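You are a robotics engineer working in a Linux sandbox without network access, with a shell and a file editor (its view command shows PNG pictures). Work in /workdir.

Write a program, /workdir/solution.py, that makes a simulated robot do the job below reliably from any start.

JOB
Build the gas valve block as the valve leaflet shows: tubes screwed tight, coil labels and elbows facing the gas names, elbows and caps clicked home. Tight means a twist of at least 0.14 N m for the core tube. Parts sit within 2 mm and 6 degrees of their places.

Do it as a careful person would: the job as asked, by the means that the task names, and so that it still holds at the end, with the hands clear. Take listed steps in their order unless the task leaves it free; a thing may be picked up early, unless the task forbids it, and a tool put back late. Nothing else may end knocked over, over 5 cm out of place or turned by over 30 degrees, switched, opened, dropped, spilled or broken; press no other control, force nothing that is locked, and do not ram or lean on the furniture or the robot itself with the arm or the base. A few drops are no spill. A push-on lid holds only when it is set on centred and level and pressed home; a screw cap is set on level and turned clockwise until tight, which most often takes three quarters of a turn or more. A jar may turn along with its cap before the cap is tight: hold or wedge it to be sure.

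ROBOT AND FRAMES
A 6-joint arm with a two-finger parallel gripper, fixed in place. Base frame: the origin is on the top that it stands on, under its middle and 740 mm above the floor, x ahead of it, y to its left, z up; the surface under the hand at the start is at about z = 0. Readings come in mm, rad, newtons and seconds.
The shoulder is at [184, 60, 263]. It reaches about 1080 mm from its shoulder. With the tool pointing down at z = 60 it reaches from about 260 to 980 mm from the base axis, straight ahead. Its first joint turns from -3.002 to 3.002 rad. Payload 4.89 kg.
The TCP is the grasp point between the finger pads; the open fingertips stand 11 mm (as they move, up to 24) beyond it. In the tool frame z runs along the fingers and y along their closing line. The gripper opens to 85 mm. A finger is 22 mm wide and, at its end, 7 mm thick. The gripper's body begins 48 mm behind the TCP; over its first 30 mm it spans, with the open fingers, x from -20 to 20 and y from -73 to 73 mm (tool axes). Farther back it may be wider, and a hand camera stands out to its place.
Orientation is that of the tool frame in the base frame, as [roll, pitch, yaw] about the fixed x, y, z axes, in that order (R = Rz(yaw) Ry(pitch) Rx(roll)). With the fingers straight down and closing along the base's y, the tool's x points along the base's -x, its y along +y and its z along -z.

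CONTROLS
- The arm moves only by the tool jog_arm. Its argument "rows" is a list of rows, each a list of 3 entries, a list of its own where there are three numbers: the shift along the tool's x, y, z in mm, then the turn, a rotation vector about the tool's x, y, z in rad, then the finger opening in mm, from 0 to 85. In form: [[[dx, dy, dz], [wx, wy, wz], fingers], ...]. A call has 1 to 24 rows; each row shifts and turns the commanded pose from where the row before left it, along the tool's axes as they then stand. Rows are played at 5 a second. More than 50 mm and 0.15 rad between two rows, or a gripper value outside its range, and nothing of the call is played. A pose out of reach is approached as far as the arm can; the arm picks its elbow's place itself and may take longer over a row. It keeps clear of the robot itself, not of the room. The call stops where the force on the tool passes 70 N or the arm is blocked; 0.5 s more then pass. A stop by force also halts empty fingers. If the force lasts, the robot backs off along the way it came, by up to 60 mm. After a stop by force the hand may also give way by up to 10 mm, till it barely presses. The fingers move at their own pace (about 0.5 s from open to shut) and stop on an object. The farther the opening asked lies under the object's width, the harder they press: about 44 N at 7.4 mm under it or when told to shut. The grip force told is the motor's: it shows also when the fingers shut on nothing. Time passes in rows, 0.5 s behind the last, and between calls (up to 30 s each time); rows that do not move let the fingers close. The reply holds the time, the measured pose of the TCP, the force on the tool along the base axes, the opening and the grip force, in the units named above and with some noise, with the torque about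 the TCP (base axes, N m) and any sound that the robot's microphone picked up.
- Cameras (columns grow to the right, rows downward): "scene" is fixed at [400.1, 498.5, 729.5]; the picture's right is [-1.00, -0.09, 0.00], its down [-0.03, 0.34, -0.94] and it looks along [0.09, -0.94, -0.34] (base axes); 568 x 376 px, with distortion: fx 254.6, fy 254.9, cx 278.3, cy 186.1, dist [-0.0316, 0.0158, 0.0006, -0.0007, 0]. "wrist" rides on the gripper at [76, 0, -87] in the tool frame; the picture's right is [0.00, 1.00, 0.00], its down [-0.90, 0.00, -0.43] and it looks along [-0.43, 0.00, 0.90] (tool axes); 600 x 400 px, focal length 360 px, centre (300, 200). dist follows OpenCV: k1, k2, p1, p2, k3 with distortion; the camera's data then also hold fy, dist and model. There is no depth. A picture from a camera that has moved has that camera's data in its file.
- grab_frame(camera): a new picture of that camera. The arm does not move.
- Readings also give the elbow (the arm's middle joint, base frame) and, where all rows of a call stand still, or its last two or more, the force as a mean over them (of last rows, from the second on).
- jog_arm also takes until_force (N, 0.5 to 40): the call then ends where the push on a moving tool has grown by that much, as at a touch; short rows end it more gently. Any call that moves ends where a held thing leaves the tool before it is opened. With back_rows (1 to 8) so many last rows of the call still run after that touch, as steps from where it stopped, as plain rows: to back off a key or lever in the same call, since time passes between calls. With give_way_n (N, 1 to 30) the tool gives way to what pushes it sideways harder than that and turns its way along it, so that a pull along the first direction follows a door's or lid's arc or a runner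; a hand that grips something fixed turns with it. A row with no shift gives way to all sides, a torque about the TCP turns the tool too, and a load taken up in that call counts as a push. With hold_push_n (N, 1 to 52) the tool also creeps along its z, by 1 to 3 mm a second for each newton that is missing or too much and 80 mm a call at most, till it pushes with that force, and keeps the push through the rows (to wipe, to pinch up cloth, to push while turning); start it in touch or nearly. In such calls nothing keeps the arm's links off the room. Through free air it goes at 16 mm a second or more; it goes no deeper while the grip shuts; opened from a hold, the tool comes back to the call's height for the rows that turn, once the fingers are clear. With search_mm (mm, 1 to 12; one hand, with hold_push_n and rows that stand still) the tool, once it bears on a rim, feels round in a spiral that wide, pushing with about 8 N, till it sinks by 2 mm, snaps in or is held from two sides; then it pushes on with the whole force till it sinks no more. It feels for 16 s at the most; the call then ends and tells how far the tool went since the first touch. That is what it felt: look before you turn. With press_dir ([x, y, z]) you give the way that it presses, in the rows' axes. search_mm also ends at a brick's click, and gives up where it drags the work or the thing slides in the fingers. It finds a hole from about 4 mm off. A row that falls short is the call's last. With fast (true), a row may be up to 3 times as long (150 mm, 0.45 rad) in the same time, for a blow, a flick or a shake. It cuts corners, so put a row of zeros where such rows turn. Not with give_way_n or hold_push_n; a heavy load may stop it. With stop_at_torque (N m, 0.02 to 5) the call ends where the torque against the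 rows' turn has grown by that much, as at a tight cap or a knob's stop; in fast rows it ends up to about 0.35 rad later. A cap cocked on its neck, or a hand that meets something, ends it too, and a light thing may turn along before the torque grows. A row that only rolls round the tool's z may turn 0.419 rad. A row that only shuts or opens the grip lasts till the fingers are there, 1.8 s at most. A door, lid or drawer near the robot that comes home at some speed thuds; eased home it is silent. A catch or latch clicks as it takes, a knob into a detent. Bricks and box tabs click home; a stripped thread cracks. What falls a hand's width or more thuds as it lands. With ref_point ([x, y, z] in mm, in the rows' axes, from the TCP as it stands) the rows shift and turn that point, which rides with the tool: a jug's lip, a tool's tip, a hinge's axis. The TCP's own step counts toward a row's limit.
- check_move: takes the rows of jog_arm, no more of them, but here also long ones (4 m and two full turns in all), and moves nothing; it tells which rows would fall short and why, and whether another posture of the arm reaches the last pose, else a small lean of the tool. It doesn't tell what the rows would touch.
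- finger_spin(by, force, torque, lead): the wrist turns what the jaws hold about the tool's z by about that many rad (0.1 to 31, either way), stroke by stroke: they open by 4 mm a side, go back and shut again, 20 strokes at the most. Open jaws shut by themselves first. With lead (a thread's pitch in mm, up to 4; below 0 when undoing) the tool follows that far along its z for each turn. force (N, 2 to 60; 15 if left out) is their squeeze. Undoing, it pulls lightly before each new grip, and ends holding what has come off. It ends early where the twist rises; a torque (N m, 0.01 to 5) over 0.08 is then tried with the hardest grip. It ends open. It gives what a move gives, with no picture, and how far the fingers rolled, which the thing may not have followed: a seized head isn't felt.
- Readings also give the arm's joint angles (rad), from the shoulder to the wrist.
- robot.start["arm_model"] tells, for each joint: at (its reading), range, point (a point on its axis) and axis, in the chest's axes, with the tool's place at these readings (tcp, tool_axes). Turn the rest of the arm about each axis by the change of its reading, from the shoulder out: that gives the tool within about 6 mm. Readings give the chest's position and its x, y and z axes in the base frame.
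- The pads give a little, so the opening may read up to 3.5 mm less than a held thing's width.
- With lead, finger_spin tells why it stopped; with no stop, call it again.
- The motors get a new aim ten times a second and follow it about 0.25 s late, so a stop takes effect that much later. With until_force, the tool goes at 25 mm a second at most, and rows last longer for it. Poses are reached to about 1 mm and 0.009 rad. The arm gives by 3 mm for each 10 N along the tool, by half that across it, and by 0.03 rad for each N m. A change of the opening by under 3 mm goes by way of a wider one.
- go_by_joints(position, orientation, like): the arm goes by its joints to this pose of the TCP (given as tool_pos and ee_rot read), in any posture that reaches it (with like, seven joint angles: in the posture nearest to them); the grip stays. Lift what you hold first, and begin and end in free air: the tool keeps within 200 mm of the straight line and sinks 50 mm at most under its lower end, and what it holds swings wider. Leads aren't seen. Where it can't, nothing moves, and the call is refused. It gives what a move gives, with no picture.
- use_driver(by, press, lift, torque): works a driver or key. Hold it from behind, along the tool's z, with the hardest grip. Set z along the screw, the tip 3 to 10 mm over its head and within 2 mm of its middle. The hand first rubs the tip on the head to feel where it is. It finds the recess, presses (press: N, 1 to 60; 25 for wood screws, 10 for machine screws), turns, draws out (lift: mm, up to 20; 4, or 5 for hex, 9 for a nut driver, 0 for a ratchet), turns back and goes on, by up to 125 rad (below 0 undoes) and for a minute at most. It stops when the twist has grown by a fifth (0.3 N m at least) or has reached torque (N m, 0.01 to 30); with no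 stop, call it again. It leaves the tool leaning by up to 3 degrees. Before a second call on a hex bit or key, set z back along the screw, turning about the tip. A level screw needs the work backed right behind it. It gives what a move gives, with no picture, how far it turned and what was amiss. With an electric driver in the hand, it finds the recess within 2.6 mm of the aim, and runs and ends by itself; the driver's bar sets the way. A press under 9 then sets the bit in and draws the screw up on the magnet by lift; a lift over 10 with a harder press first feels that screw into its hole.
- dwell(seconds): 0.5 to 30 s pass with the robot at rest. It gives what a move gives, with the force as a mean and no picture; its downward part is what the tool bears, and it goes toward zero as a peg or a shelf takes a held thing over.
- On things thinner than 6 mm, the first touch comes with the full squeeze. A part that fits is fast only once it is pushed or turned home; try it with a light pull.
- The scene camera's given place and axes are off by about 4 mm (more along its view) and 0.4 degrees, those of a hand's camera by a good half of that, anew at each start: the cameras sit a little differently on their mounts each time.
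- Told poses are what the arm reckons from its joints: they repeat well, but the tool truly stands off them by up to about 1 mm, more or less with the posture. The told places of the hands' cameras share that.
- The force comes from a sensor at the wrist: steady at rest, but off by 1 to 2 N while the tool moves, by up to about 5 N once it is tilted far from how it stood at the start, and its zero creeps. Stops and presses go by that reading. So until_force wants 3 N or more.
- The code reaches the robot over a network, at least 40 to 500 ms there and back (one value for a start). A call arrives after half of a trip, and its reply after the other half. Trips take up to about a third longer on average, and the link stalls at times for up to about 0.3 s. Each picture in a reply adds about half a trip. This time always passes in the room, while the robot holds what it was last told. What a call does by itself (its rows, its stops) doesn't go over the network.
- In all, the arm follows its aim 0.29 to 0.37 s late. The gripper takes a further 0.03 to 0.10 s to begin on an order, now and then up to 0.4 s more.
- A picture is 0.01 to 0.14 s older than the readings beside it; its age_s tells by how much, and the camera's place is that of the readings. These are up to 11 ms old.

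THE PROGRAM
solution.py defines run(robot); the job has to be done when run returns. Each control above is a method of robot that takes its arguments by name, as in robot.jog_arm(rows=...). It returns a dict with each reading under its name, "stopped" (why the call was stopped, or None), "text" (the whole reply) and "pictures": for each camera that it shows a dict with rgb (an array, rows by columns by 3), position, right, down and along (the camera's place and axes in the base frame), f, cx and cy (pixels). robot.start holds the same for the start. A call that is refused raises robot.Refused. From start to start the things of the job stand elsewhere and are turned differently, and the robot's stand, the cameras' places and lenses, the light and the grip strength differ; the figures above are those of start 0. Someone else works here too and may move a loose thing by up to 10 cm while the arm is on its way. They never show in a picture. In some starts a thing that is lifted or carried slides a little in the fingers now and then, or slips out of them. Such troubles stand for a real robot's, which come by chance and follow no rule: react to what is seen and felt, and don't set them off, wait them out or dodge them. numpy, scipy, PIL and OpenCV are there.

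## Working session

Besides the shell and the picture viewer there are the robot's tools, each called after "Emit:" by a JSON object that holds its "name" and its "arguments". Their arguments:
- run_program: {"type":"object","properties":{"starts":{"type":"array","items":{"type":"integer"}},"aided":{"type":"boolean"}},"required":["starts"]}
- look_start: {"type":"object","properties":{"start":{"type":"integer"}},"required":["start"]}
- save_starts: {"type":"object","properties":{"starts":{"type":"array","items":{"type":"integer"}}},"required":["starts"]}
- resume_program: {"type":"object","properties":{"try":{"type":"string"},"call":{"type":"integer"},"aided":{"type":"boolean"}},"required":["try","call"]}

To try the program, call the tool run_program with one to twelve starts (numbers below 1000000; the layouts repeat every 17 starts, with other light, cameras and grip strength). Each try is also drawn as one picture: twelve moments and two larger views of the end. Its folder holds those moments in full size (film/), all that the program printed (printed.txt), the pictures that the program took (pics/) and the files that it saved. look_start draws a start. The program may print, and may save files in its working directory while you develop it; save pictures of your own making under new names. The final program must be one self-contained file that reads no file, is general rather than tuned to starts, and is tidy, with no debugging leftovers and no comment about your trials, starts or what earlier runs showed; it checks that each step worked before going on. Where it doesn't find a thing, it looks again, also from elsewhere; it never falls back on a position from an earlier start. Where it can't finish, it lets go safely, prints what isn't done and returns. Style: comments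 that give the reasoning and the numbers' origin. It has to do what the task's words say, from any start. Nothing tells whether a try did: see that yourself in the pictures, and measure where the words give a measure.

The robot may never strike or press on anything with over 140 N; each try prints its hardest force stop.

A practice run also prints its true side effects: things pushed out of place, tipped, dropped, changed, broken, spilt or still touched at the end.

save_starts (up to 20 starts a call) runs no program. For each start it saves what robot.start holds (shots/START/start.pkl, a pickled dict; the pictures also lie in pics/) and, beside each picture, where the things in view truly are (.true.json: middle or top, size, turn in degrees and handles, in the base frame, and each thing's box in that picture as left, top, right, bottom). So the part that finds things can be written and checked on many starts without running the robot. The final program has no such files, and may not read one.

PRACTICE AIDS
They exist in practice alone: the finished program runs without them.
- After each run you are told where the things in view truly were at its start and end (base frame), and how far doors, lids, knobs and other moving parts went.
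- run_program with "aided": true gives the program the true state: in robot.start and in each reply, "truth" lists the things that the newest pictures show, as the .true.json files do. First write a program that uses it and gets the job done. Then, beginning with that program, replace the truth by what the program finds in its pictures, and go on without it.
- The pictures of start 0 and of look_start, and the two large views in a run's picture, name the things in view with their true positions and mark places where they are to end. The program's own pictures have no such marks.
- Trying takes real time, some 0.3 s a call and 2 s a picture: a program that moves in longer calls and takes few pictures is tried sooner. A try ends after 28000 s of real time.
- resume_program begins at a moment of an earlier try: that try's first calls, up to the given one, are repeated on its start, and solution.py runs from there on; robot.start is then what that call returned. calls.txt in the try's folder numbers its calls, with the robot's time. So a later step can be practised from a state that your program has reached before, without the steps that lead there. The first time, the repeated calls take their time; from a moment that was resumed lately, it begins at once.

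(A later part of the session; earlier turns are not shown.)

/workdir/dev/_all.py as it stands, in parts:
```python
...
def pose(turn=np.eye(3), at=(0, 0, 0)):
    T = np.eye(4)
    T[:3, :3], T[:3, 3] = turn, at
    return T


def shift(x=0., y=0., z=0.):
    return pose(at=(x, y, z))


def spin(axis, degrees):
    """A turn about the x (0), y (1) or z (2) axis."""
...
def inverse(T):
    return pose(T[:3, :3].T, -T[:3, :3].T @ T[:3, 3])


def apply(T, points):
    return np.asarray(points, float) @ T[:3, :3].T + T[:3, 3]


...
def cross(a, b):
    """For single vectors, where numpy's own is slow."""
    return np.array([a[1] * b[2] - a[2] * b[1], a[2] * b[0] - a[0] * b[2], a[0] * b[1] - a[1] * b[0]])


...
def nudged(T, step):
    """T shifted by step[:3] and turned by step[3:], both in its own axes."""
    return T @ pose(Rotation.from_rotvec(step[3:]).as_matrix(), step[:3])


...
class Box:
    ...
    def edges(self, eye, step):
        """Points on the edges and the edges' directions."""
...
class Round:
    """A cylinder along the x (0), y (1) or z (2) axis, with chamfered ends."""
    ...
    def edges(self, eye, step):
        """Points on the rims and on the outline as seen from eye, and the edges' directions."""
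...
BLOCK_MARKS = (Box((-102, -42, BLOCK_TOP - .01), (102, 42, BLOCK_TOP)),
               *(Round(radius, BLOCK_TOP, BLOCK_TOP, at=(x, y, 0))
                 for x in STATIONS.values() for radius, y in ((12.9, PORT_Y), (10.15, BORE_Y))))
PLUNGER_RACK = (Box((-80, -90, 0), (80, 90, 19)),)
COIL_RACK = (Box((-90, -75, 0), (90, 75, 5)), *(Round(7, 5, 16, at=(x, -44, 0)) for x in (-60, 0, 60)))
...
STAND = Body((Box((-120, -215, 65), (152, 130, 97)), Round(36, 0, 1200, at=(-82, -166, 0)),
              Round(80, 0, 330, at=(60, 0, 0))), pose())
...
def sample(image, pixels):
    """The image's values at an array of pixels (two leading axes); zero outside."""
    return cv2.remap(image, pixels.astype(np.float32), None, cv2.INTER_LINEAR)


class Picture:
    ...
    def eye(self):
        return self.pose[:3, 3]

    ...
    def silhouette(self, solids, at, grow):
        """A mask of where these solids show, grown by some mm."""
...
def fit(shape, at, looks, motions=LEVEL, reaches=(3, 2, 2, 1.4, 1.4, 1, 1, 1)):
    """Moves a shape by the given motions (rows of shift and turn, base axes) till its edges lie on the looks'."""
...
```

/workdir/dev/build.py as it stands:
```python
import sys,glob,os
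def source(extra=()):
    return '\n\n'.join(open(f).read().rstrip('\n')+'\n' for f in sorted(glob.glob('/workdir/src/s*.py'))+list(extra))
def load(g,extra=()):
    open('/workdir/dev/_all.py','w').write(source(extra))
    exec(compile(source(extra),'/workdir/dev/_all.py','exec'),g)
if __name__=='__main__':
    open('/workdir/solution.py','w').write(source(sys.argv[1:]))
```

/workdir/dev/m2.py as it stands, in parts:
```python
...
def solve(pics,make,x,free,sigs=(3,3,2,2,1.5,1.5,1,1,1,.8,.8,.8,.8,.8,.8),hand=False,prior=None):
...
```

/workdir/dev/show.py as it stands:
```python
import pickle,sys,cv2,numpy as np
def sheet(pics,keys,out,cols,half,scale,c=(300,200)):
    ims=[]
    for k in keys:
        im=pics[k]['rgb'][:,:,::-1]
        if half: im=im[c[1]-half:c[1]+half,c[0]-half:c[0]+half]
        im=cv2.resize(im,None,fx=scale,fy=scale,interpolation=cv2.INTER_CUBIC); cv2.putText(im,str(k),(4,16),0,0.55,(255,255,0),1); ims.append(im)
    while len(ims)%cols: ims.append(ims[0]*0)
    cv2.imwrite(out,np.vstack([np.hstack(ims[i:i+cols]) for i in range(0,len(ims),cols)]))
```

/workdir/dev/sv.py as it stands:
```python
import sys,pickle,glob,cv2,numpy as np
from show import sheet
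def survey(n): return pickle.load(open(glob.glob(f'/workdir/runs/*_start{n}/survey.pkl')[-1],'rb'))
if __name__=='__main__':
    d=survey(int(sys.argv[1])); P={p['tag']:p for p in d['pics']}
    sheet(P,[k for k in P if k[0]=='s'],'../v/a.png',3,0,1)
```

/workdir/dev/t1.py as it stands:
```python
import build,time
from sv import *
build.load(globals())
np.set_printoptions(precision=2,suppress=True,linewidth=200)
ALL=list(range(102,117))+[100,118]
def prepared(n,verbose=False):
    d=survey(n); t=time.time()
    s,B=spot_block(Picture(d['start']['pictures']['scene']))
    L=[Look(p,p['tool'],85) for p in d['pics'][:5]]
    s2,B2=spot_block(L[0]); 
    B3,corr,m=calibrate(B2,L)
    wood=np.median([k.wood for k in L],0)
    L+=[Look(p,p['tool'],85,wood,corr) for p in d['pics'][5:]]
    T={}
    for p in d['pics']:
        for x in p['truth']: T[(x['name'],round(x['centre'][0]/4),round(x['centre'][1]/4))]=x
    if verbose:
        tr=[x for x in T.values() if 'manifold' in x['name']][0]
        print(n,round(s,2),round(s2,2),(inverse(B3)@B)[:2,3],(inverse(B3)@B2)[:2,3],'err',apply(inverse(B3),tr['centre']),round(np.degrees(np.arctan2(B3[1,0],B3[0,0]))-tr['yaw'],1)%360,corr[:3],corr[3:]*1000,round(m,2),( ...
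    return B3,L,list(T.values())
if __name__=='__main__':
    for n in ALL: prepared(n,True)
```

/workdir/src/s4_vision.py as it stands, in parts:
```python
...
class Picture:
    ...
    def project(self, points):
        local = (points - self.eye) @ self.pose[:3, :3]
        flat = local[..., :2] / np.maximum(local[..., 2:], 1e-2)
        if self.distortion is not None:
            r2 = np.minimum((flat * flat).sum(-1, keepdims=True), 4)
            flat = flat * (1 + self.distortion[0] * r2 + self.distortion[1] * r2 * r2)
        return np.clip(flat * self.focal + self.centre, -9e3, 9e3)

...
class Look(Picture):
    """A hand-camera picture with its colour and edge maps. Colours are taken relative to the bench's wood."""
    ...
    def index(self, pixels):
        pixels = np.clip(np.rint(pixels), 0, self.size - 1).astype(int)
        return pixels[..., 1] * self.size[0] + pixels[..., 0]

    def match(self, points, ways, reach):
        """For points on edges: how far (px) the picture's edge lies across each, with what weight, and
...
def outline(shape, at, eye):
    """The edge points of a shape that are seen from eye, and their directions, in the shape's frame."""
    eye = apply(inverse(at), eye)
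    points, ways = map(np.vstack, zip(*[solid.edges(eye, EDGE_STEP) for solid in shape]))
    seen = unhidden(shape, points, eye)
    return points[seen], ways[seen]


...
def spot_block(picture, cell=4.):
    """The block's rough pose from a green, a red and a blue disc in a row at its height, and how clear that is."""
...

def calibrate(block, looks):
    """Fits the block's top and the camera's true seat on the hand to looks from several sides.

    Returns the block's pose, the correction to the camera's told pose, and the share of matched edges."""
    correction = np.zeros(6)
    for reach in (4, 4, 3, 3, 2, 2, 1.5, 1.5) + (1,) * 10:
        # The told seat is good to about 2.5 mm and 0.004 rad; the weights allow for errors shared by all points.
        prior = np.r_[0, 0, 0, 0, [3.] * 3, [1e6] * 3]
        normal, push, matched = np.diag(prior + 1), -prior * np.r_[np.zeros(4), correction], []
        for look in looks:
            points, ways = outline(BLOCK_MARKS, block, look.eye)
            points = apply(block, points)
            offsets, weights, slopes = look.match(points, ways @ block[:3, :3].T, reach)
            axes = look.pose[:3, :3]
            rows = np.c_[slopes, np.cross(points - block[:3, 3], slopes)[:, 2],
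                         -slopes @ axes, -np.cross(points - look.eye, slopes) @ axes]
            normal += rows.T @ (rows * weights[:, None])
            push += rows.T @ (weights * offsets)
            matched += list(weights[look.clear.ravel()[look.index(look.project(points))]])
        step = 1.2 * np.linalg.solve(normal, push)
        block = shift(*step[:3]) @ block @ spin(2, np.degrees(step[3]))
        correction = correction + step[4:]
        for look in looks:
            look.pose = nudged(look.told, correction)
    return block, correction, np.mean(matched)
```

```bash
cd /workdir && cat dev/t2.py && ls runs && cd dev && python sv.py 108 && python - <<'E'
from sv import *
d=survey(108)
print(d['pics'][6]['truth'])
print([p['tag'] for p in d['pics']])
E
```

```text
from t1 import *
def cal2(block, looks, freef):
    correction = np.zeros(7); f0=looks[0].focal.copy()
    for reach in (4, 4, 3, 3, 2, 2, 1.5, 1.5) + (1,) * 16:
        prior = np.r_[0, 0, 0, 0, [3.] * 3, [1e6] * 3, 1e3 if freef else 1e14]
        normal, push, matched = np.diag(prior + 1), -prior * np.r_[np.zeros(4), correction], []
        for look in looks:
            points, ways = outline(BLOCK_MARKS, block, look.eye)
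            points = apply(block, points)
            offsets, weights, slopes = look.match(points, ways @ block[:3, :3].T, reach)
            px,nr=look.normals(points, ways @ block[:3, :3].T)
            axes = look.pose[:3, :3]
            rows = np.c_[slopes, np.cross(points - block[:3, 3], slopes)[:, 2],
                         -slopes @ axes, -np.cross(points - look.eye, slopes) @ axes,((px-look.centre)*nr).sum(1)]
            normal += rows.T @ (rows * weights[:, None])
            push += rows.T @ (weights * offsets)
            matched.append(np.sqrt((weights*offsets**2).sum()/weights.sum()))
        step = 1.2 * np.linalg.solve(normal, push)
        block = shift(*step[:3]) @ block @ spin(2, np.degrees(step[3]))
        correction = correction + step[4:]
        for look in looks:
            look.pose = nudged(look.told, correction[:6]); look.focal=f0*(1+correction[6])
    return block, correction, np.array(matched)
for n in (113,100,103,118,106,104):
    d=survey(n); print(n,[(p['f'],p['cx'],p['cy'],p.get('dist')) for p in d['pics'][:1]],[round(tilt(-p['tool'][:3,2])) for p in d['pics'][:5]])
    for ff in (0,1):
        L=[Look(p,p['tool'],85) for p in d['pics'][:5]]
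        s2,B2=spot_block(L[0]); B,c,m=cal2(B2,L,ff); print('  ',B[:3,3],c[:3],c[3:]*1000,m,(inverse(L[0].tool)@L[0].pose)[:3,3])
002_start7
003_start0
004_start0
006_start7
007_start7
008_start7
009_start7
010_start100
010_start101
010_start102
010_start103
010_start104
010_start105
011_start101
011_start102
011_start106
012_start106
012_start107
012_start108
012_start109
012_start110
012_start111
012_start112
012_start113
012_start114
012_start115
012_start116
012_start118
[{'name': 'valve plunger', 'centre': [170.0, -290.0, 20.0], 'size': [12.0, 12.0, 40.0], 'yaw': -146.0, 'tilt': 0, 'foot_top_z': [0.0, 40.0]}, {'name': 'valve coil', 'centre': [171.0, -501.0, 17.0], 'size': [32.0, 47.0, 34.0], 'yaw': -114.0, 'tilt': 0, 'foot_top_z': [0.0, 34.0]}, {'name': 'valve coil', 'centre': [142.0, -756.0, 17.0], 'size': [32.0, 47.0, 34.0], 'yaw': -66.0, 'tilt': 0, 'foot_top_z': [0.0, 34.0]}, {'name': 'valve plunger', 'centre': [157.0, -203.0, 20.0], 'size': [12.0, 12.0, 40.0], 'yaw': 124.0, 'tilt': 0, 'foot_top_z': [0.0, 40.0]}, {'name': 'valve coil', 'centre': [385.0, -804.0, 17.0], 'size': [32.0, 47.0, 34.0], 'yaw': -25.0, 'tilt': 0, 'foot_top_z': [0.0, 34.0]}, {'name': 'core tube', 'centre': [392.0, -37.0, 30.0], 'size': [28.0, 28.0, 60.0], 'yaw': 167.0, 'tilt': 0, 'foot_top_z': [0.0, 60.0]}, {'name': 'coil cap', 'centre': [303.0, -752.0, 6.0], 'size': [22.0, 22.0, 12.0], 'yaw': -167.0, 'tilt': 0, 'foot_top_z': [0.0, 13.0]}, {'name': 'green hose elbow', 'centre': [142.0, -346.0, 8.0], 'size': [16.0, 32.0, 31.0], 'yaw': -100.0, 'tilt': 90, 'foot_top_z': [0.0, 16.0]}, {'name': 'core tube', 'centre': [389.0, -342.0, 30.0], 'size': [28.0, 28.0, 60.0], 'yaw': -3.0, 'tilt': 0, 'foot_top_z': [0.0, 60.0]}, {'name': 'coil cap', 'centre': [455.0, -664.0, 6.0], 'size': [22.0, 22.0, 12.0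], 'yaw': -86.0, 'tilt': 0, 'foot_top_z': [0.0, 13.0]}, {'name': 'red hose elbow', 'centre': [165.0, -245.0, 8.0], 'size': [16.0, 32.0, 31.0], 'yaw': -79.0, 'tilt': 90, 'foot_top_z': [0.0, 16.0]}, {'name': 'core tube', 'centre': [446.0, -143.0, 30.0], 'size': [28.0, 28.0, 60.0], 'yaw': -71.0, 'tilt': 0, 'foot_top_z': [0.0, 60.0]}, {'name': 'coil cap', 'centre': [171.0, -659.0, 6.0], 'size': [22.0, 22.0, 12.0], 'yaw': 65.0, 'tilt': 0, 'foot_top_z': [0.0, 13.0]}, {'name': 'blue hose elbow', 'centre': [366.0, -65.0, 16.0], 'size': [16.0, 32.0, 31.0], 'yaw': -77.0, 'tilt': 90, 'foot_top_z': [0.0, 33.0]}, {'name': 'plunger rack', 'centre': [304.0, -173.0, 10.0], 'size': [160.0, 180.0, 19.0], 'yaw': -90.0, 'tilt': 0, 'foot_top_z': [0.0, 19.0]}, {'name': 'valve leaflet', 'centre': [541.0, -419.0, 133.0], 'size': [420.0, 193.0, 265.0], 'yaw': -90.0, 'tilt': 0, 'foot_top_z': [0.0, 265.0]}]
['cal-90', 'cal0', 'cal180', 'cal-45', 'cal-135', 's-450_110', 's-270_110', 's-90_110', 's90_110', 's270_110', 's450_110', 's450_-160', 's270_-160', 's90_-160', 's-90_-160', 's-270_-160', 's-450_-160']
```

View /workdir/v/a.png

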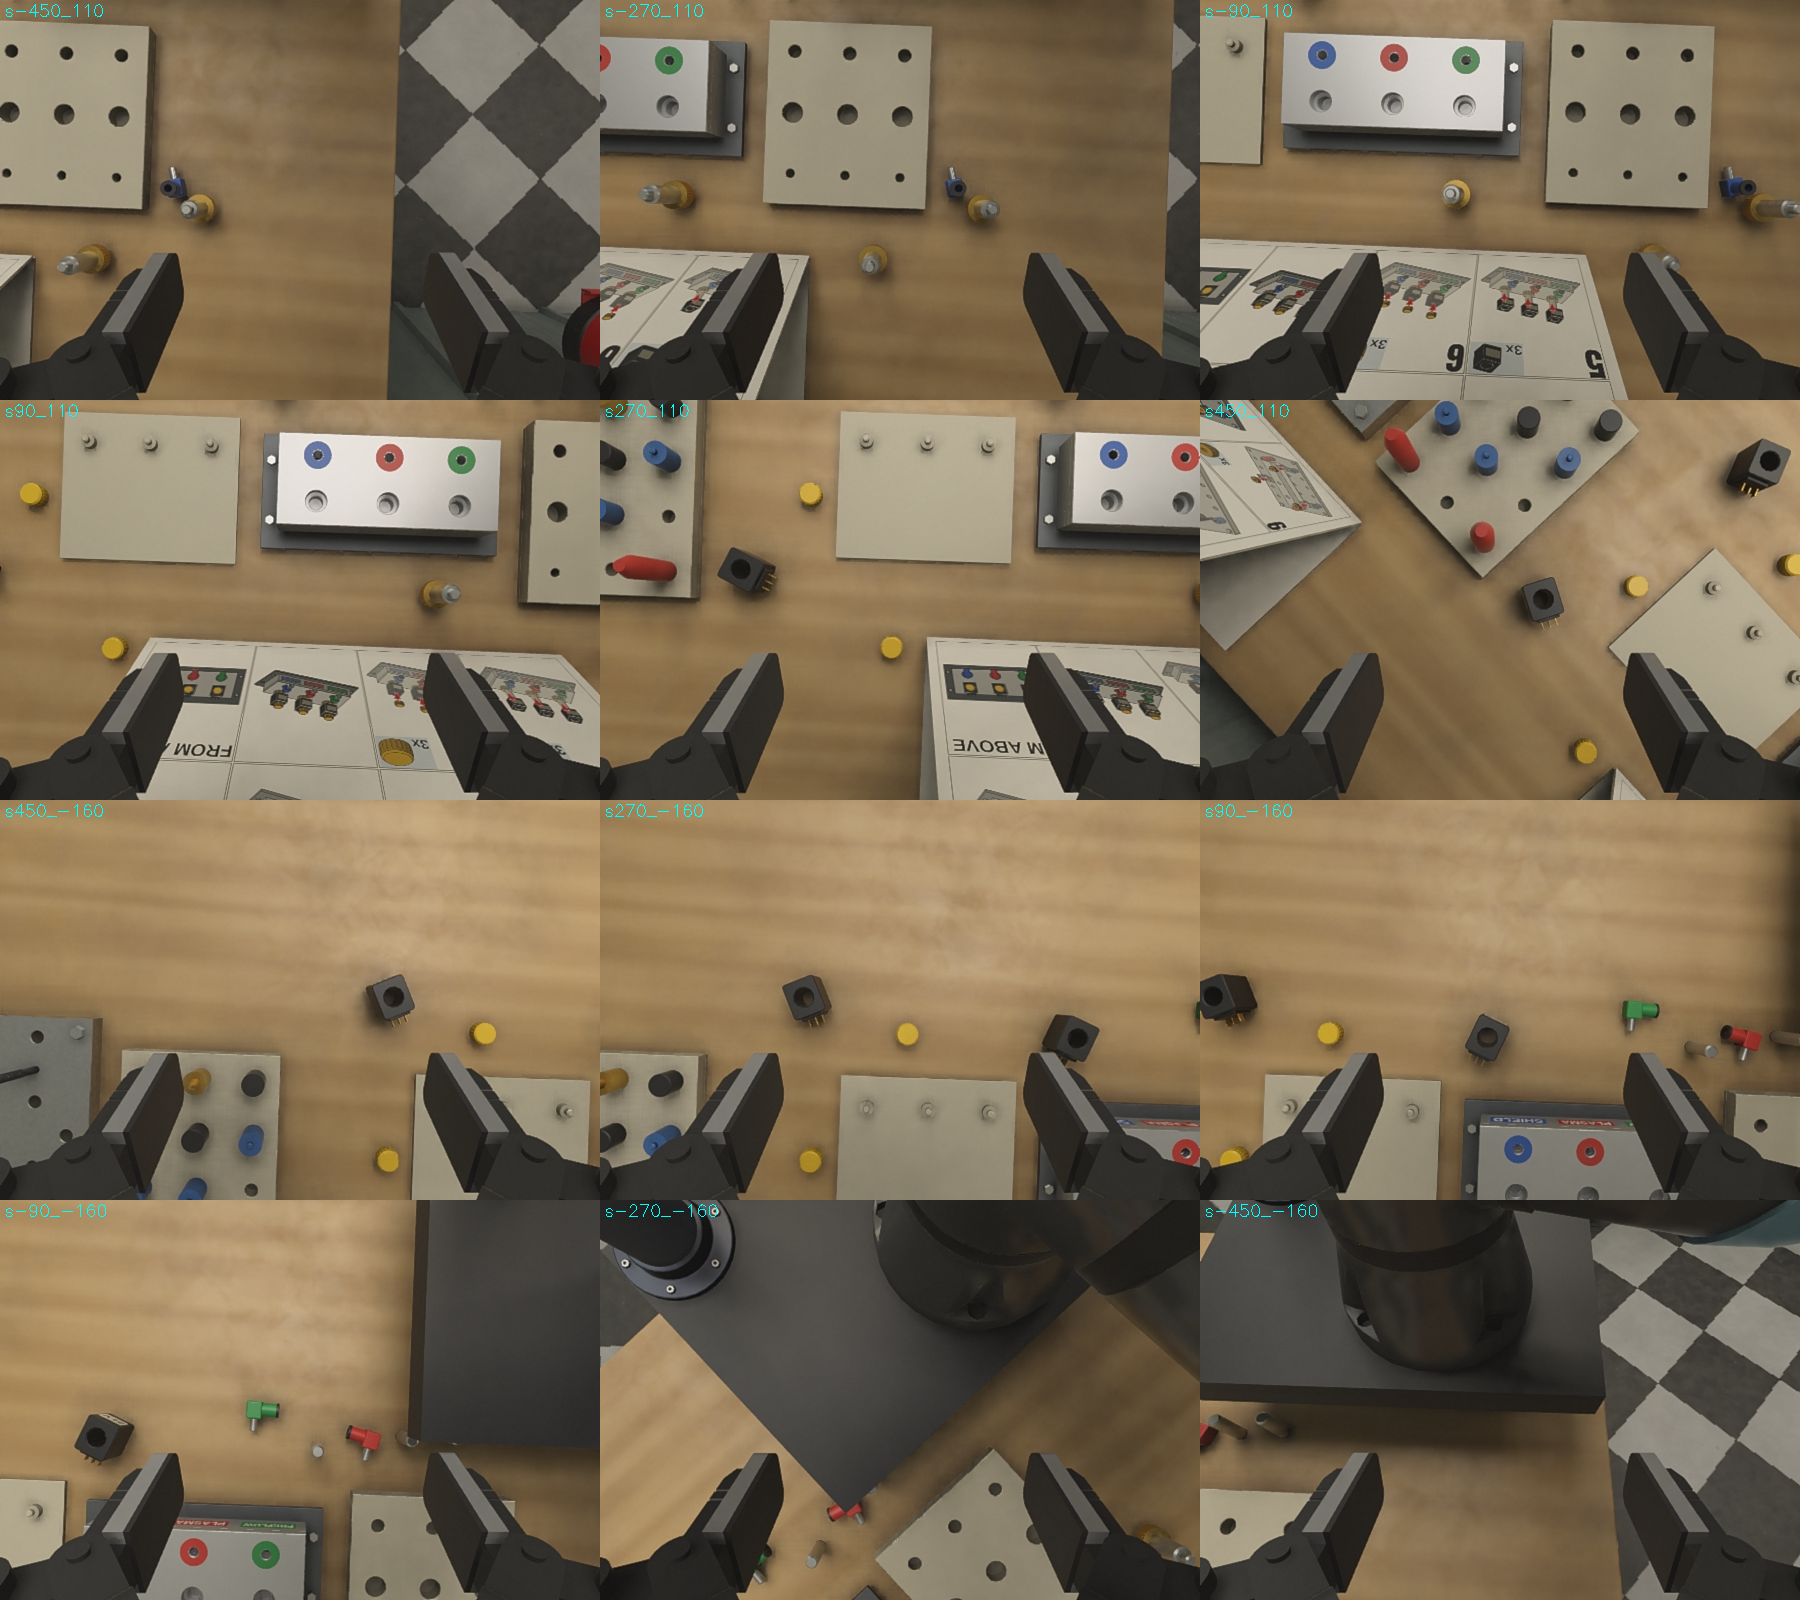

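```bash
cd /workdir && python - <<'E'
import re
s=open('src/s4_vision.py').read()
a=s.index("def calibrate(")
s=s[:a]+'''def calibrate(block, looks):
    """Fits the block's top and the camera's true seat on the hand to looks from several sides and heights.

    Returns the block's pose, the correction to the camera's told pose, and the share of matched edges."""
    correction = np.zeros(6)
    for reach in (4, 4, 3, 3, 2, 2, 1.5, 1.5) + (1,) * 10:
        # The block stands at z = 0 within half a millimetre; the camera's told seat is good to a few
        # millimetres and 0.004 rad. The weights allow for errors that all points share.
        prior = np.r_[0, 0, 300, 0, [.5] * 3, [3e5] * 3]
        normal, push, matched = np.diag(prior + 1), -prior * np.r_[block[:3, 3], 0, correction], []
        for look in looks:
            points, ways = outline(BLOCK_MARKS, block, look.eye)
            points = apply(block, points)
            offsets, weights, slopes = look.match(points, ways @ block[:3, :3].T, reach)
            axes = look.pose[:3, :3]
            rows = np.c_[slopes, np.cross(points - block[:3, 3], slopes)[:, 2],
                         -slopes @ axes, -np.cross(points - look.eye, slopes) @ axes]
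            normal += rows.T @ (rows * weights[:, None])
            push += rows.T @ (weights * offsets)
            matched += list(weights[look.clear.ravel()[look.index(look.project(points))]])
        step = 1.2 * np.linalg.solve(normal, push)
        block = shift(*step[:3]) @ block @ spin(2, np.degrees(step[3]))
        correction = correction + step[4:]
        for look in looks:
            look.pose = nudged(look.told, correction)
    return block, correction, np.mean(matched)
'''
open('src/s4_vision.py','w').write(s)
E
cat > dev/t1.py <<'E'
import build,time
from sv import *
build.load(globals())
np.set_printoptions(precision=2,suppress=True,linewidth=200)
ALL=list(range(102,117))+[100,118]
def truth_of(d):
    T={}
    for p in d['pics']:
        for x in p['truth']: T[(x['name'],round(x['centre'][0]/4),round(x['centre'][1]/4))]=x
    return list(T.values())
def prepared(n,verbose=False):
    d=survey(n); t=time.time()
    import os
    f=f'/workdir/v/cal{n}.pkl'
    if verbose or not os.path.exists(f):
        L=[Look(p,p['tool'],85) for p in d['pics'][:5]]
        s2,B2=spot_block(L[0]); 
        B3,corr,m=calibrate(B2,L); B0=B3; c0=corr
        wood=np.median([k.wood for k in L],0)
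        L=[Look(p,p['tool'],85,wood,corr) for p in d['pics']]
        B3,corr,m=calibrate(B3,L)
        pickle.dump((B3,corr,wood),open(f,'wb'))
    B3,corr,wood=pickle.load(open(f,'rb'))
    L=[Look(p,p['tool'],85,wood,corr) for p in d['pics']]
    for l,p in zip(L,d['pics']): l.rgb=p['rgb']; l.tag=p['tag']
    T=truth_of(d)
    if verbose:
        tr=[x for x in T if 'manifold' in x['name']][0]
        print(n,(inverse(B3)@B0)[:3,3],B3[2,3].round(2),'err',apply(inverse(B3),tr['centre']),round(np.degrees(np.arctan2(B3[1,0],B3[0,0]))-tr['yaw'],1)%360,corr[:3],corr[3:]*1000,(corr-c0)[:3],(corr-c0)[3:]*1000,round(m,2),round(time.time()-t,1))
    return B3,L,T
if __name__=='__main__':
    for n in ALL: prepared(n,True)
E
cd dev && python t1.py && python - <<'E'
from t1 import *
import collections
C=collections.defaultdict(list)
for n in ALL:
    T=truth_of(survey(n)); k=0
    for x in T:
        nm=x['name'].split()[-1]
        if nm in('plunger','tube','cap','coil','elbow'):
            C[(nm,x['tilt'],tuple(x['foot_top_z']))].append(n); k+=1
    if k!=15: print(n,k)
for k in sorted(C): print(k,len(C[k]),C[k] if len(C[k])<8 else '')
E
```

```text
102 [-0.    0.03 -0.08] 0.07 err [-0.78  0.8  21.93] 0.0 [-1.38  1.98 -2.84] [ 1.3  -3.55  2.97] [ 0.19 -0.58 -0.12] [-2.4  -0.88  4.49] 0.93 5.0
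103 [-0.    0.03 -0.03] 0.04 err [ 0.87  2.74 21.96] 0.0 [-2.32 -0.12  3.48] [-1.21 -1.97 -1.16] [ 0.17 -1.02  0.04] [-4.17 -0.68 -1.3 ] 0.92 4.4
104 [-0.01  0.02 -0.07] 0.07 err [ 0.9   1.64 21.93] 0.0 [0.47 0.41 0.09] [ 2.92 -4.69  0.36] [ 0.07 -0.56 -0.13] [-2.43 -0.3   2.35] 0.94 4.1
105 [ 0.04  0.03 -0.01] 0.02 err [ 0.71  0.76 21.98] 359.9 [ 0.45 -1.47  2.25] [-2.23 -2.08 -7.65] [-0.48 -0.78  0.11] [-3.07  1.91 -5.24] 0.94 5.3
106 [ 0.06 -0.06 -0.07] 0.07 err [-0.2   3.21 21.93] 359.9 [ 0.51 -2.56 -1.91] [ 4.89 -5.32 -5.07] [ 0.23 -0.58  0.08] [-2.38 -0.99 -2.57] 0.93 7.8
107 [-0.04 -0.02 -0.01] 0.0 err [ 0.89  2.25 22.  ] 0.0 [-1.43 -0.98 -3.37] [-1.38  1.18 -2.33] [-0.26 -0.32 -0.27] [-1.5   0.98 -3.31] 0.9 8.7
108 [-0.02  0.02  0.01] -0.09 err [-0.41  2.63 22.09] 0.0 [-1.87  0.51 -4.05] [1.44 2.91 2.04] [-0.09 -0.32 -0.04] [-1.19  0.36  1.68] 0.93 8.1
109 [-0.    0.03 -0.  ] -0.0 err [-0.38  2.41 22.  ] 0.0 [ 2.71  1.86 -2.29] [ 0.72  2.67 -2.65] [-0.12 -0.67 -0.03] [-2.62  0.54 -3.24] 0.93 6.4
110 [ 0.05 -0.   -0.04] 0.04 err [-0.34  2.26 21.96] 0.0 [-0.9   1.5  -1.54] [ 2.79 -1.69  4.95] [-0.06 -0.17 -0.18] [-0.78  0.17  5.34] 0.94 4.9
111 [0.03 0.01 0.  ] -0.0 err [-0.27  2.01 22.  ] 0.1 [ 3.62 -2.19  0.08] [-1.97 -1.42  1.25] [ 0.47 -0.15  0.01] [-0.58 -2.02  1.77] 0.94 4.7
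112 [-0.03  0.08 -0.01] 0.01 err [ 0.11  3.06 21.99] 0.0 [-3.18  1.09  0.11] [2.99 1.38 3.21] [-0.21 -0.15  0.09] [-0.36  0.8   2.79] 0.94 4.4
113 [-0.06  0.04  0.04] -0.06 err [-0.4   0.92 22.06] 359.9 [-2.2   0.28 -5.59] [-0.03  2.36  3.86] [ 0.08 -0.78  0.16] [-2.78 -0.36  1.73] 0.91 6.2
114 [-0.04  0.01  0.01] -0.02 err [-0.16  2.92 22.02] 0.0 [ 0.99  3.71 -2.87] [-0.75 -1.84  1.95] [ 0.35 -0.24 -0.04] [-0.89 -1.51  2.06] 0.94 7.4
115 [-0.    0.02  0.02] -0.02 err [ 0.27  3.37 22.02] 0.0 [-0.28  0.43 -1.44] [-0.87 -4.45 -2.58] [ 0.19 -0.58 -0.02] [-2.24 -0.77 -0.89] 0.93 7.8
116 [-0.    0.04 -0.02] 0.02 err [ 0.79  1.63 21.98] 0.1 [-1.18 -1.08 -1.86] [0.67 4.93 2.38] [-0.24 -0.98  0.12] [-3.81  0.88  0.47] 0.93 7.5
100 [-0.03 -0.01  0.03] -0.02 err [-0.17  2.44 22.02] 0.0 [-1.55  1.13  5.38] [-4.21  0.92  0.03] [-0.1  -0.22 -0.15] [-0.89  0.37 -0.52] 0.92 7.4
118 [-0.01  0.    0.04] -0.03 err [ 0.3   3.51 22.03] 0.0 [ 0.13 -1.27  4.07] [ 2.17 -0.32  1.57] [ 0.38 -0.1  -0.05] [-0.35 -1.57  1.17] 0.94 6.0
('cap', 0, (0.0, 13.0)) 44 
('cap', 0, (5.0, 18.0)) 7 [102, 104, 105, 109, 112, 115, 118]
('coil', 0, (0.0, 34.0)) 38 
('coil', 0, (5.0, 39.0)) 10 
('coil', 7, (0.0, 41.0)) 1 [118]
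('coil', 10, (0.0, 42.0)) 1 [104]
('coil', 11, (0.0, 44.0)) 1 [109]
('elbow', 37, (-13.0, 31.0)) 16 
('elbow', 63, (-10.0, 26.0)) 1 [116]
('elbow', 90, (0.0, 16.0)) 31 
('elbow', 90, (0.0, 33.0)) 3 [108, 116, 118]
('plunger', 0, (0.0, 40.0)) 51 
('tube', 0, (0.0, 60.0)) 49 
('tube', 0, (13.0, 73.0)) 1 [107]
('tube', 99, (-13.0, 36.0)) 1 [102]
```

```bash
cd /workdir && cat > dev/t3.py <<'E'
from t1 import *
CELL=2.
X,Y=np.meshgrid(np.arange(-700,760,CELL),np.arange(-420,330,CELL))
ims=[]
for n in map(int,sys.argv[1:]):
    B,L,T=prepared(n)
    P=apply(B,np.dstack([X,Y,X*0]))
    free=np.zeros(X.shape,np.float32); known=np.zeros(X.shape,bool)
    for l in L:
        seen=(l.clear&~l.silhouette(STAND.shape,pose(),8)).astype(np.float32)
        px=l.project(P); s=sample(seen,px)>.99
        free=np.maximum(free,sample(l.maps['wood'],px)*s); known|=s
    im=np.dstack([free*255]*3).astype(np.uint8); im[~known]=(90,0,0)
    im=np.ascontiguousarray(im[::-1]); cv2.putText(im,str(n),(4,16),0,.6,(0,255,255),1); ims.append(im)
while len(ims)%2: ims.append(ims[0]*0)
cv2.imwrite('../v/a.png',np.vstack([np.hstack(ims[i:i+2]) for i in range(0,len(ims),2)]))
E
cd dev && python t3.py 102 107 108 113 116 118 104 110
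```

```text
(no output)
```

View /workdir/v/a.png

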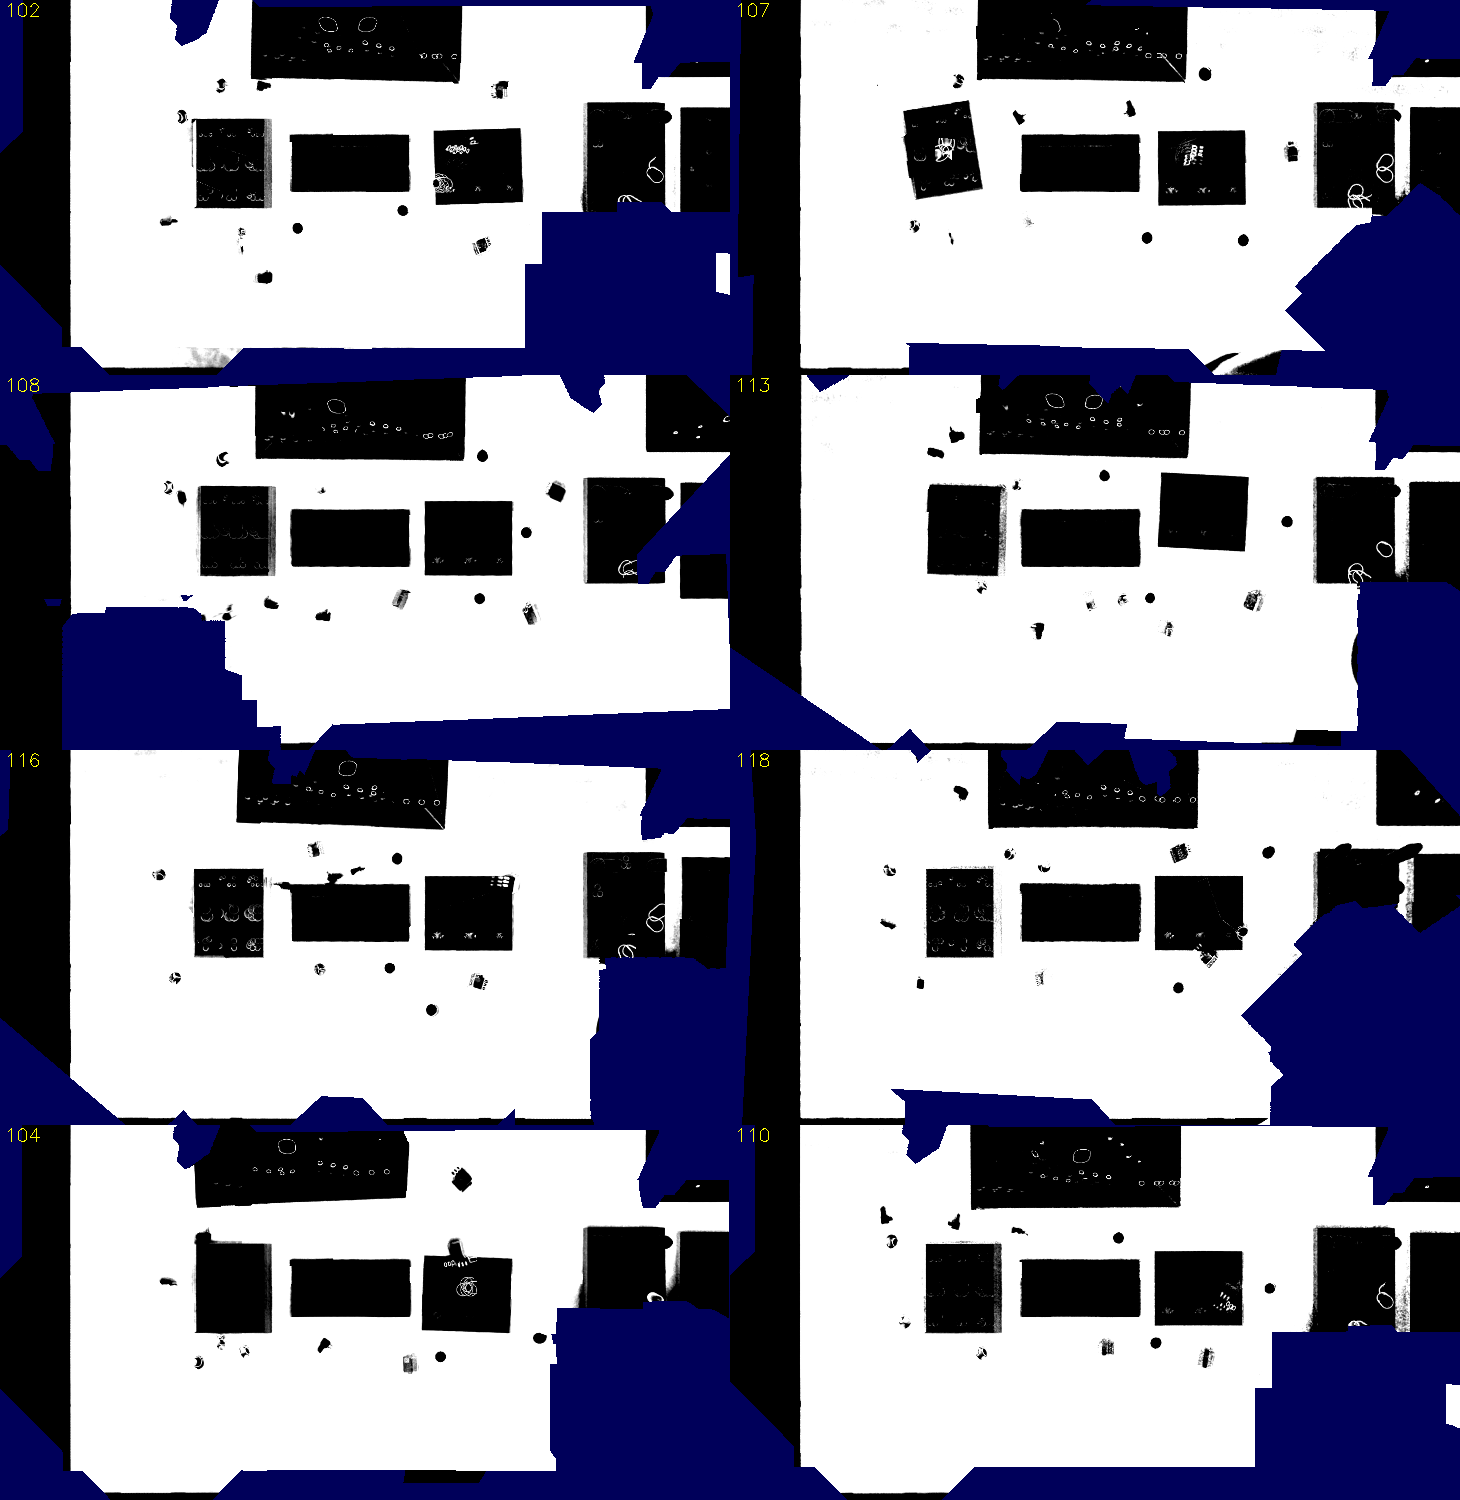

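```bash
cd /workdir && cat > dev/t4.py <<'E'
from t1 import *
CELL=2.
X,Y=np.meshgrid(np.arange(-700,760,CELL),np.arange(-420,400,CELL))
def plan(B,L,h):
    P=apply(B,np.dstack([X,Y,X*0+h])); W=[];S=[]
    for l in L:
        seen=(l.clear&~l.silhouette(STAND.shape,pose(),8)).astype(np.float32)
        px=l.project(P); s=sample(seen,px)>.99
        W.append(sample(l.maps['wood'],px)*s); S.append(s)
    return np.array(W),np.array(S)
def rect(cover,size,ok):
    best=(-9,None)
    for yaw in np.arange(-24,25,1.5):
        P=apply(spin(2,yaw),np.dstack([X,Y,X*0]))
        c=sample(cover,(P[...,:2]-[X[0,0],Y[0,0]])/CELL)
        s=[cv2.boxFilter(c,-1,tuple(int(v/CELL)//2*2+1 for v in np.add(size,g)),normalize=False) for g in (-16,0,16)]
        sc=(2*s[1]-s[0]-s[2])/(sum(size)*16/CELL**2)*ok(P[...,0],P[...,1])
        i=np.unravel_index(sc.argmax(),sc.shape)
        if sc[i]>best[0]: best=(sc[i],spin(2,yaw)@shift(X[i],Y[i]))
    return best
for n in ALL:
    B,L,T=prepared(n); t=time.time(); out=[]
    for name,shape,size,h,ok in (('plunger rack',PLUNGER_RACK,(160,180),19,lambda x,y:(x<-150)&(x>-450)),('coil rack',COIL_RACK,(180,150),5,lambda x,y:(x>150)&(x<450)),('valve leaflet',None,(420,193),0,lambda x,y:(y>150)&(abs(x)<250))):
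        W,S=plan(B,L,h)
        cover=(.5-(W.sum(0)/(S.sum(0)+1e-6) if h else W.max(0)))*S.any(0)
        s,P=rect(cover.astype(np.float32),size,ok); P=B@P
        V=[l for l in L if np.linalg.norm(l.eye[:2]-P[:2,3])<400]
        if shape: Q=fit(shape[:1],P,V)
        else:
            F=shift(y=-96.5)@spin(0,-27)
            Q=fit((Box((-210,0,0),(210,.1,297)),),P@F,V)@inverse(F)
        tr=[x for x in T if x['name']==name]
        if tr:
            tr=tr[0]; f=lambda P:(apply(inverse(P),tr['centre'])[:2].round(1),float(round((np.degrees(np.arctan2(P[1,0],P[0,0]))-tr['yaw']+90)%180-90,1)))
            out+=[name[:4],round(float(s),2),*f(P),*f(Q)]
    print(n,*out,round(time.time()-t,1))
E
cd dev && python t4.py
```

```text
102 plun 0.8 [-1.8 -1.2] 0.0 [-0.7 -1.2] 0.0 coil 0.85 [-1.  -1.8] -0.5 [-0.6 -0.9] -0.3 valv 0.5 [-1.6 -5. ] -0.5 [-0.2 -4. ] 0.0 2.0
103 plun 0.71 [0.  1.6] -0.0 [1.  0.7] -0.2 coil 0.92 [1.9 0.9] -0.0 [0.8 1.1] -0.1 valv 0.46 [ 0.6 -3.2] 1.0 [-0.  -1.4] -0.0 2.0
104 plun 0.67 [-0.1 -0.4] -0.0 [ 1.1 -0.5] -0.0 coil 0.79 [ 0.1 -0.3] 0.5 [ 0.3 -0.4] 0.0 valv 0.42 [-2.  -3.4] 1.0 [ 1.3 -2.3] 0.7 1.9
105 plun 0.82 [ 1.7 -1.5] -0.1 [ 1.  -1.5] -0.1 coil 0.85 [-0.3 -1. ] -0.1 [ 0.6 -1. ] -0.1 valv 0.45 [-1.6 -5.2] -0.1 [ 0.2 -3. ] 0.0 2.0
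106 plun 0.77 [-1.2  0.9] -0.1 [-0.2  0.8] -0.0 coil 0.86 [0.8 1.6] -0.1 [-0.1  1.6] -0.1 valv 0.52 [-0.4 -1.2] 0.4 [ 0.6 -1.1] 0.1 1.9
107 plun 0.87 [0.9 1.3] 0.0 [0.4 0.7] -0.1 coil 0.88 [0. 1.] -1.0 [0.7 0.2] -0.4 valv 0.53 [ 1.7 -4.2] -0.5 [ 1.1 -2.1] 0.4 1.9
108 plun 0.79 [-1.4  0.6] -0.0 [-0.1  0.5] -0.3 coil 0.92 [0.6 0.7] -0.0 [-0.5  0.7] -0.1 valv 0.51 [-1.5 -2.4] -0.0 [-1.4 -1.1] -0.7 1.9
109 plun 0.9 [-1.4  0.4] -0.0 [-0.4  0.4] 0.0 coil 0.83 [-0.4  0.4] -0.0 [-0.   0.8] 0.1 valv 0.53 [ 0.2 -2.9] -0.5 [ 0.1 -1.4] 0.2 3.3
110 plun 0.78 [-1.3  0.1] -0.0 [-0.2  0.2] 0.0 coil 0.91 [-1.3  0.4] -0.0 [-0.7  0.4] -0.0 valv 0.57 [ 0.5 -2.7] -0.0 [-0.4 -1.9] 0.3 2.9
111 plun 0.83 [-1.3  0.2] 0.1 [-0.2  0.3] 0.1 coil 0.9 [-0.3  0.8] 1.1 [-0.9  0.2] 0.3 valv 0.47 [-0.1 -4.6] -0.4 [-0.7 -2.7] -0.6 3.2
112 plun 0.82 [-0.9  1.1] 0.0 [0.1 1.2] 0.0 coil 0.88 [0.1 2. ] 0.0 [0.1 1.5] -0.2 valv 0.52 [ 0.1 -2.9] -1.0 [ 0.1 -1.3] -0.5 3.6
113 plun 0.75 [-0.8 -0.3] 0.4 [-1.  -1.6] 0.2 coil 0.86 [ 0.4 -1.1] -0.1 [-0.7 -0.3] -0.0 valv 0.56 [-0.6 -3.9] -0.6 [-1.3 -2.5] -0.4 3.3
114 plun 0.74 [-1.2  0.9] -0.0 [-0.2  1. ] 0.0 coil 0.92 [-1.2  0.9] -0.0 [-0.5  1. ] -0.1 valv 0.55 [ 0.2 -2.5] 0.5 [ 0.2 -1.6] 0.6 3.1
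115 plun 0.82 [0.3 1.5] 1.0 [0.4 1.2] 0.4 coil 0.85 [0.6 1.1] -0.5 [0.2 0.9] 0.1 valv 0.55 [ 0.4 -2.6] 0.0 [ 0.4 -0.4] 0.1 2.9
116 plun 0.88 [ 1.8 -0.1] 0.1 [ 0.8 -0.3] -0.1 coil 0.86 [-0.2 -0.6] 0.1 [ 0.7 -0.6] 0.0 valv 0.51 [ 0.  -4.8] 0.6 [ 0.6 -3.6] 0.0 3.0
100 plun 0.7 [-0.2  0.4] 1.0 [0.2 1. ] -0.0 coil 0.89 [ 0.8 -0.5] -0.0 [-0.3  0.1] -0.3 valv 0.45 [ 0.6 -3.4] -0.5 [-0.2 -1.6] 0.1 2.6
118 plun 0.87 [1.5 1.5] 0.0 [0.7 1.5] 0.0 coil 0.83 [-0.9  1.5] 0.0 [-0.3  1.3] 0.1 valv 0.56 [-0.2 -4. ] 0.0 [ 0.3 -2. ] -0.2 2.3
```

```bash
cd /workdir/dev && cat > t5.py <<'E'
from t1 import *
B,L,T=prepared(108)
tr=[x for x in T if x['name']=='coil rack'][0]
P=pose(spin(2,tr['yaw'])[:3,:3],tr['centre'][:2]+[0]); print(tr)
P=fit(COIL_RACK[:1],P,[l for l in L if np.linalg.norm(l.eye[:2]-P[:2,3])<400])
ims=[]
for l in L:
    c=l.project(apply(P,(-56,-50,10)))
    if 30<c[0]<570 and 30<c[1]<370 and l.clear[int(c[1]),int(c[0])]:
        x,y=int(c[0])-25,int(c[1])-25
        im=cv2.resize(l.rgb[y:y+50,x:x+50,::-1],None,fx=7,fy=7,interpolation=cv2.INTER_CUBIC)
        for z in (5,10,15,20,25):
            q=(l.project(apply(P,(-56,-50,z)))-[x,y]+.5)*7; cv2.circle(im,tuple(q.astype(int)),2,(0,0,255),-1)
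        for a in range(12):
            q=(l.project(apply(P,(-56+6*np.cos(a*.5236),-50+6*np.sin(a*.5236),5)))-[x,y]+.5)*7; cv2.circle(im,tuple(q.astype(int)),1,(255,0,0),-1)
        ims.append(im)
cv2.imwrite('../v/a.png',np.hstack(ims))
E
python t5.py
```

```text
{'name': 'coil rack', 'centre': [290.0, -635.0, 8.0], 'size': [180.0, 150.0, 16.0], 'yaw': -90.0, 'tilt': 0, 'foot_top_z': [0.0, 16.0]}
```

View /workdir/v/a.png

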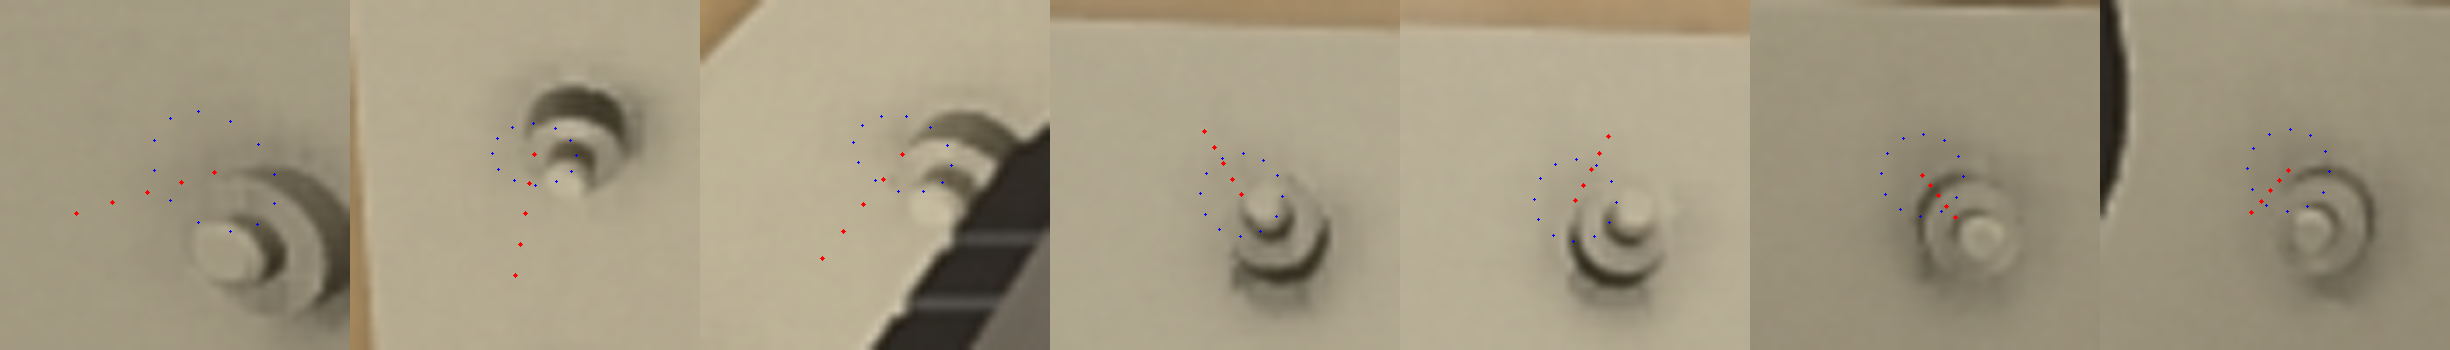

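```bash
cd /workdir/dev && cat > t5.py <<'E'
from t1 import *
for n in (108,113):
  B,L,T=prepared(n)
  tr=[x for x in T if x['name']=='coil rack'][0]
  P=pose(spin(2,tr['yaw'])[:3,:3],tr['centre'][:2]+[0])
  V=[l for l in L if np.linalg.norm(l.eye[:2]-P[:2,3])<400]
  P=fit(COIL_RACK[:1],P,V)
  for x in (-62,0,62):
    Q=fit((Round(7.5,5,11),Round(3.5,11,16)),P@shift(x,-45),V,np.eye(6)[:3]); print((inverse(P)@Q)[:3,3])
  tr=[x for x in T if x['name']=='plunger rack'][0]
  P=pose(spin(2,tr['yaw'])[:3,:3],tr['centre'][:2]+[0])
  V=[l for l in L if np.linalg.norm(l.eye[:2]-P[:2,3])<400]
  P=fit(PLUNGER_RACK[:1],P,V)
  for y,r in ((-60,6.5),(0,10.3),(60,4.6)):
    print([(inverse(P)@fit((Round(r,19,19),),P@shift(x,y),V,np.eye(6)[:3]))[:3,3] for x in (-52,0,52)])
E
python t5.py
```

```text
[-62.43 -44.05   0.87]
[ -0.24 -44.11   0.86]
[ 61.8  -43.95   0.69]
[array([-53.86, -60.28,  -0.39]), array([  0.17, -60.14,  -0.34]), array([ 54.15, -60.1 ,  -0.34])]
[array([-54.04,  -0.09,  -0.45]), array([ 0.06, -0.06, -0.36]), array([54.13,  0.08, -0.4 ])]
[array([-53.94,  59.77,  -0.45]), array([ 0.1 , 59.89, -0.23]), array([54.12, 59.99, -0.27])]
[-62.12 -43.98   0.45]
[ -0.08 -44.02   1.24]
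[ 61.94 -44.85   0.89]
[array([-54.2 , -60.08,  -1.01]), array([ -0.09, -60.29,  -0.48]), array([ 53.76, -59.9 ,  -0.77])]
[array([-54.4 ,   0.  ,  -1.01]), array([-0.28, -0.05, -0.34]), array([53.76, -0.15, -0.74])]
[array([-53.92,  59.59,  -1.1 ]), array([-0.02, 59.77, -0.47]), array([53.88, 59.83, -0.48])]
```

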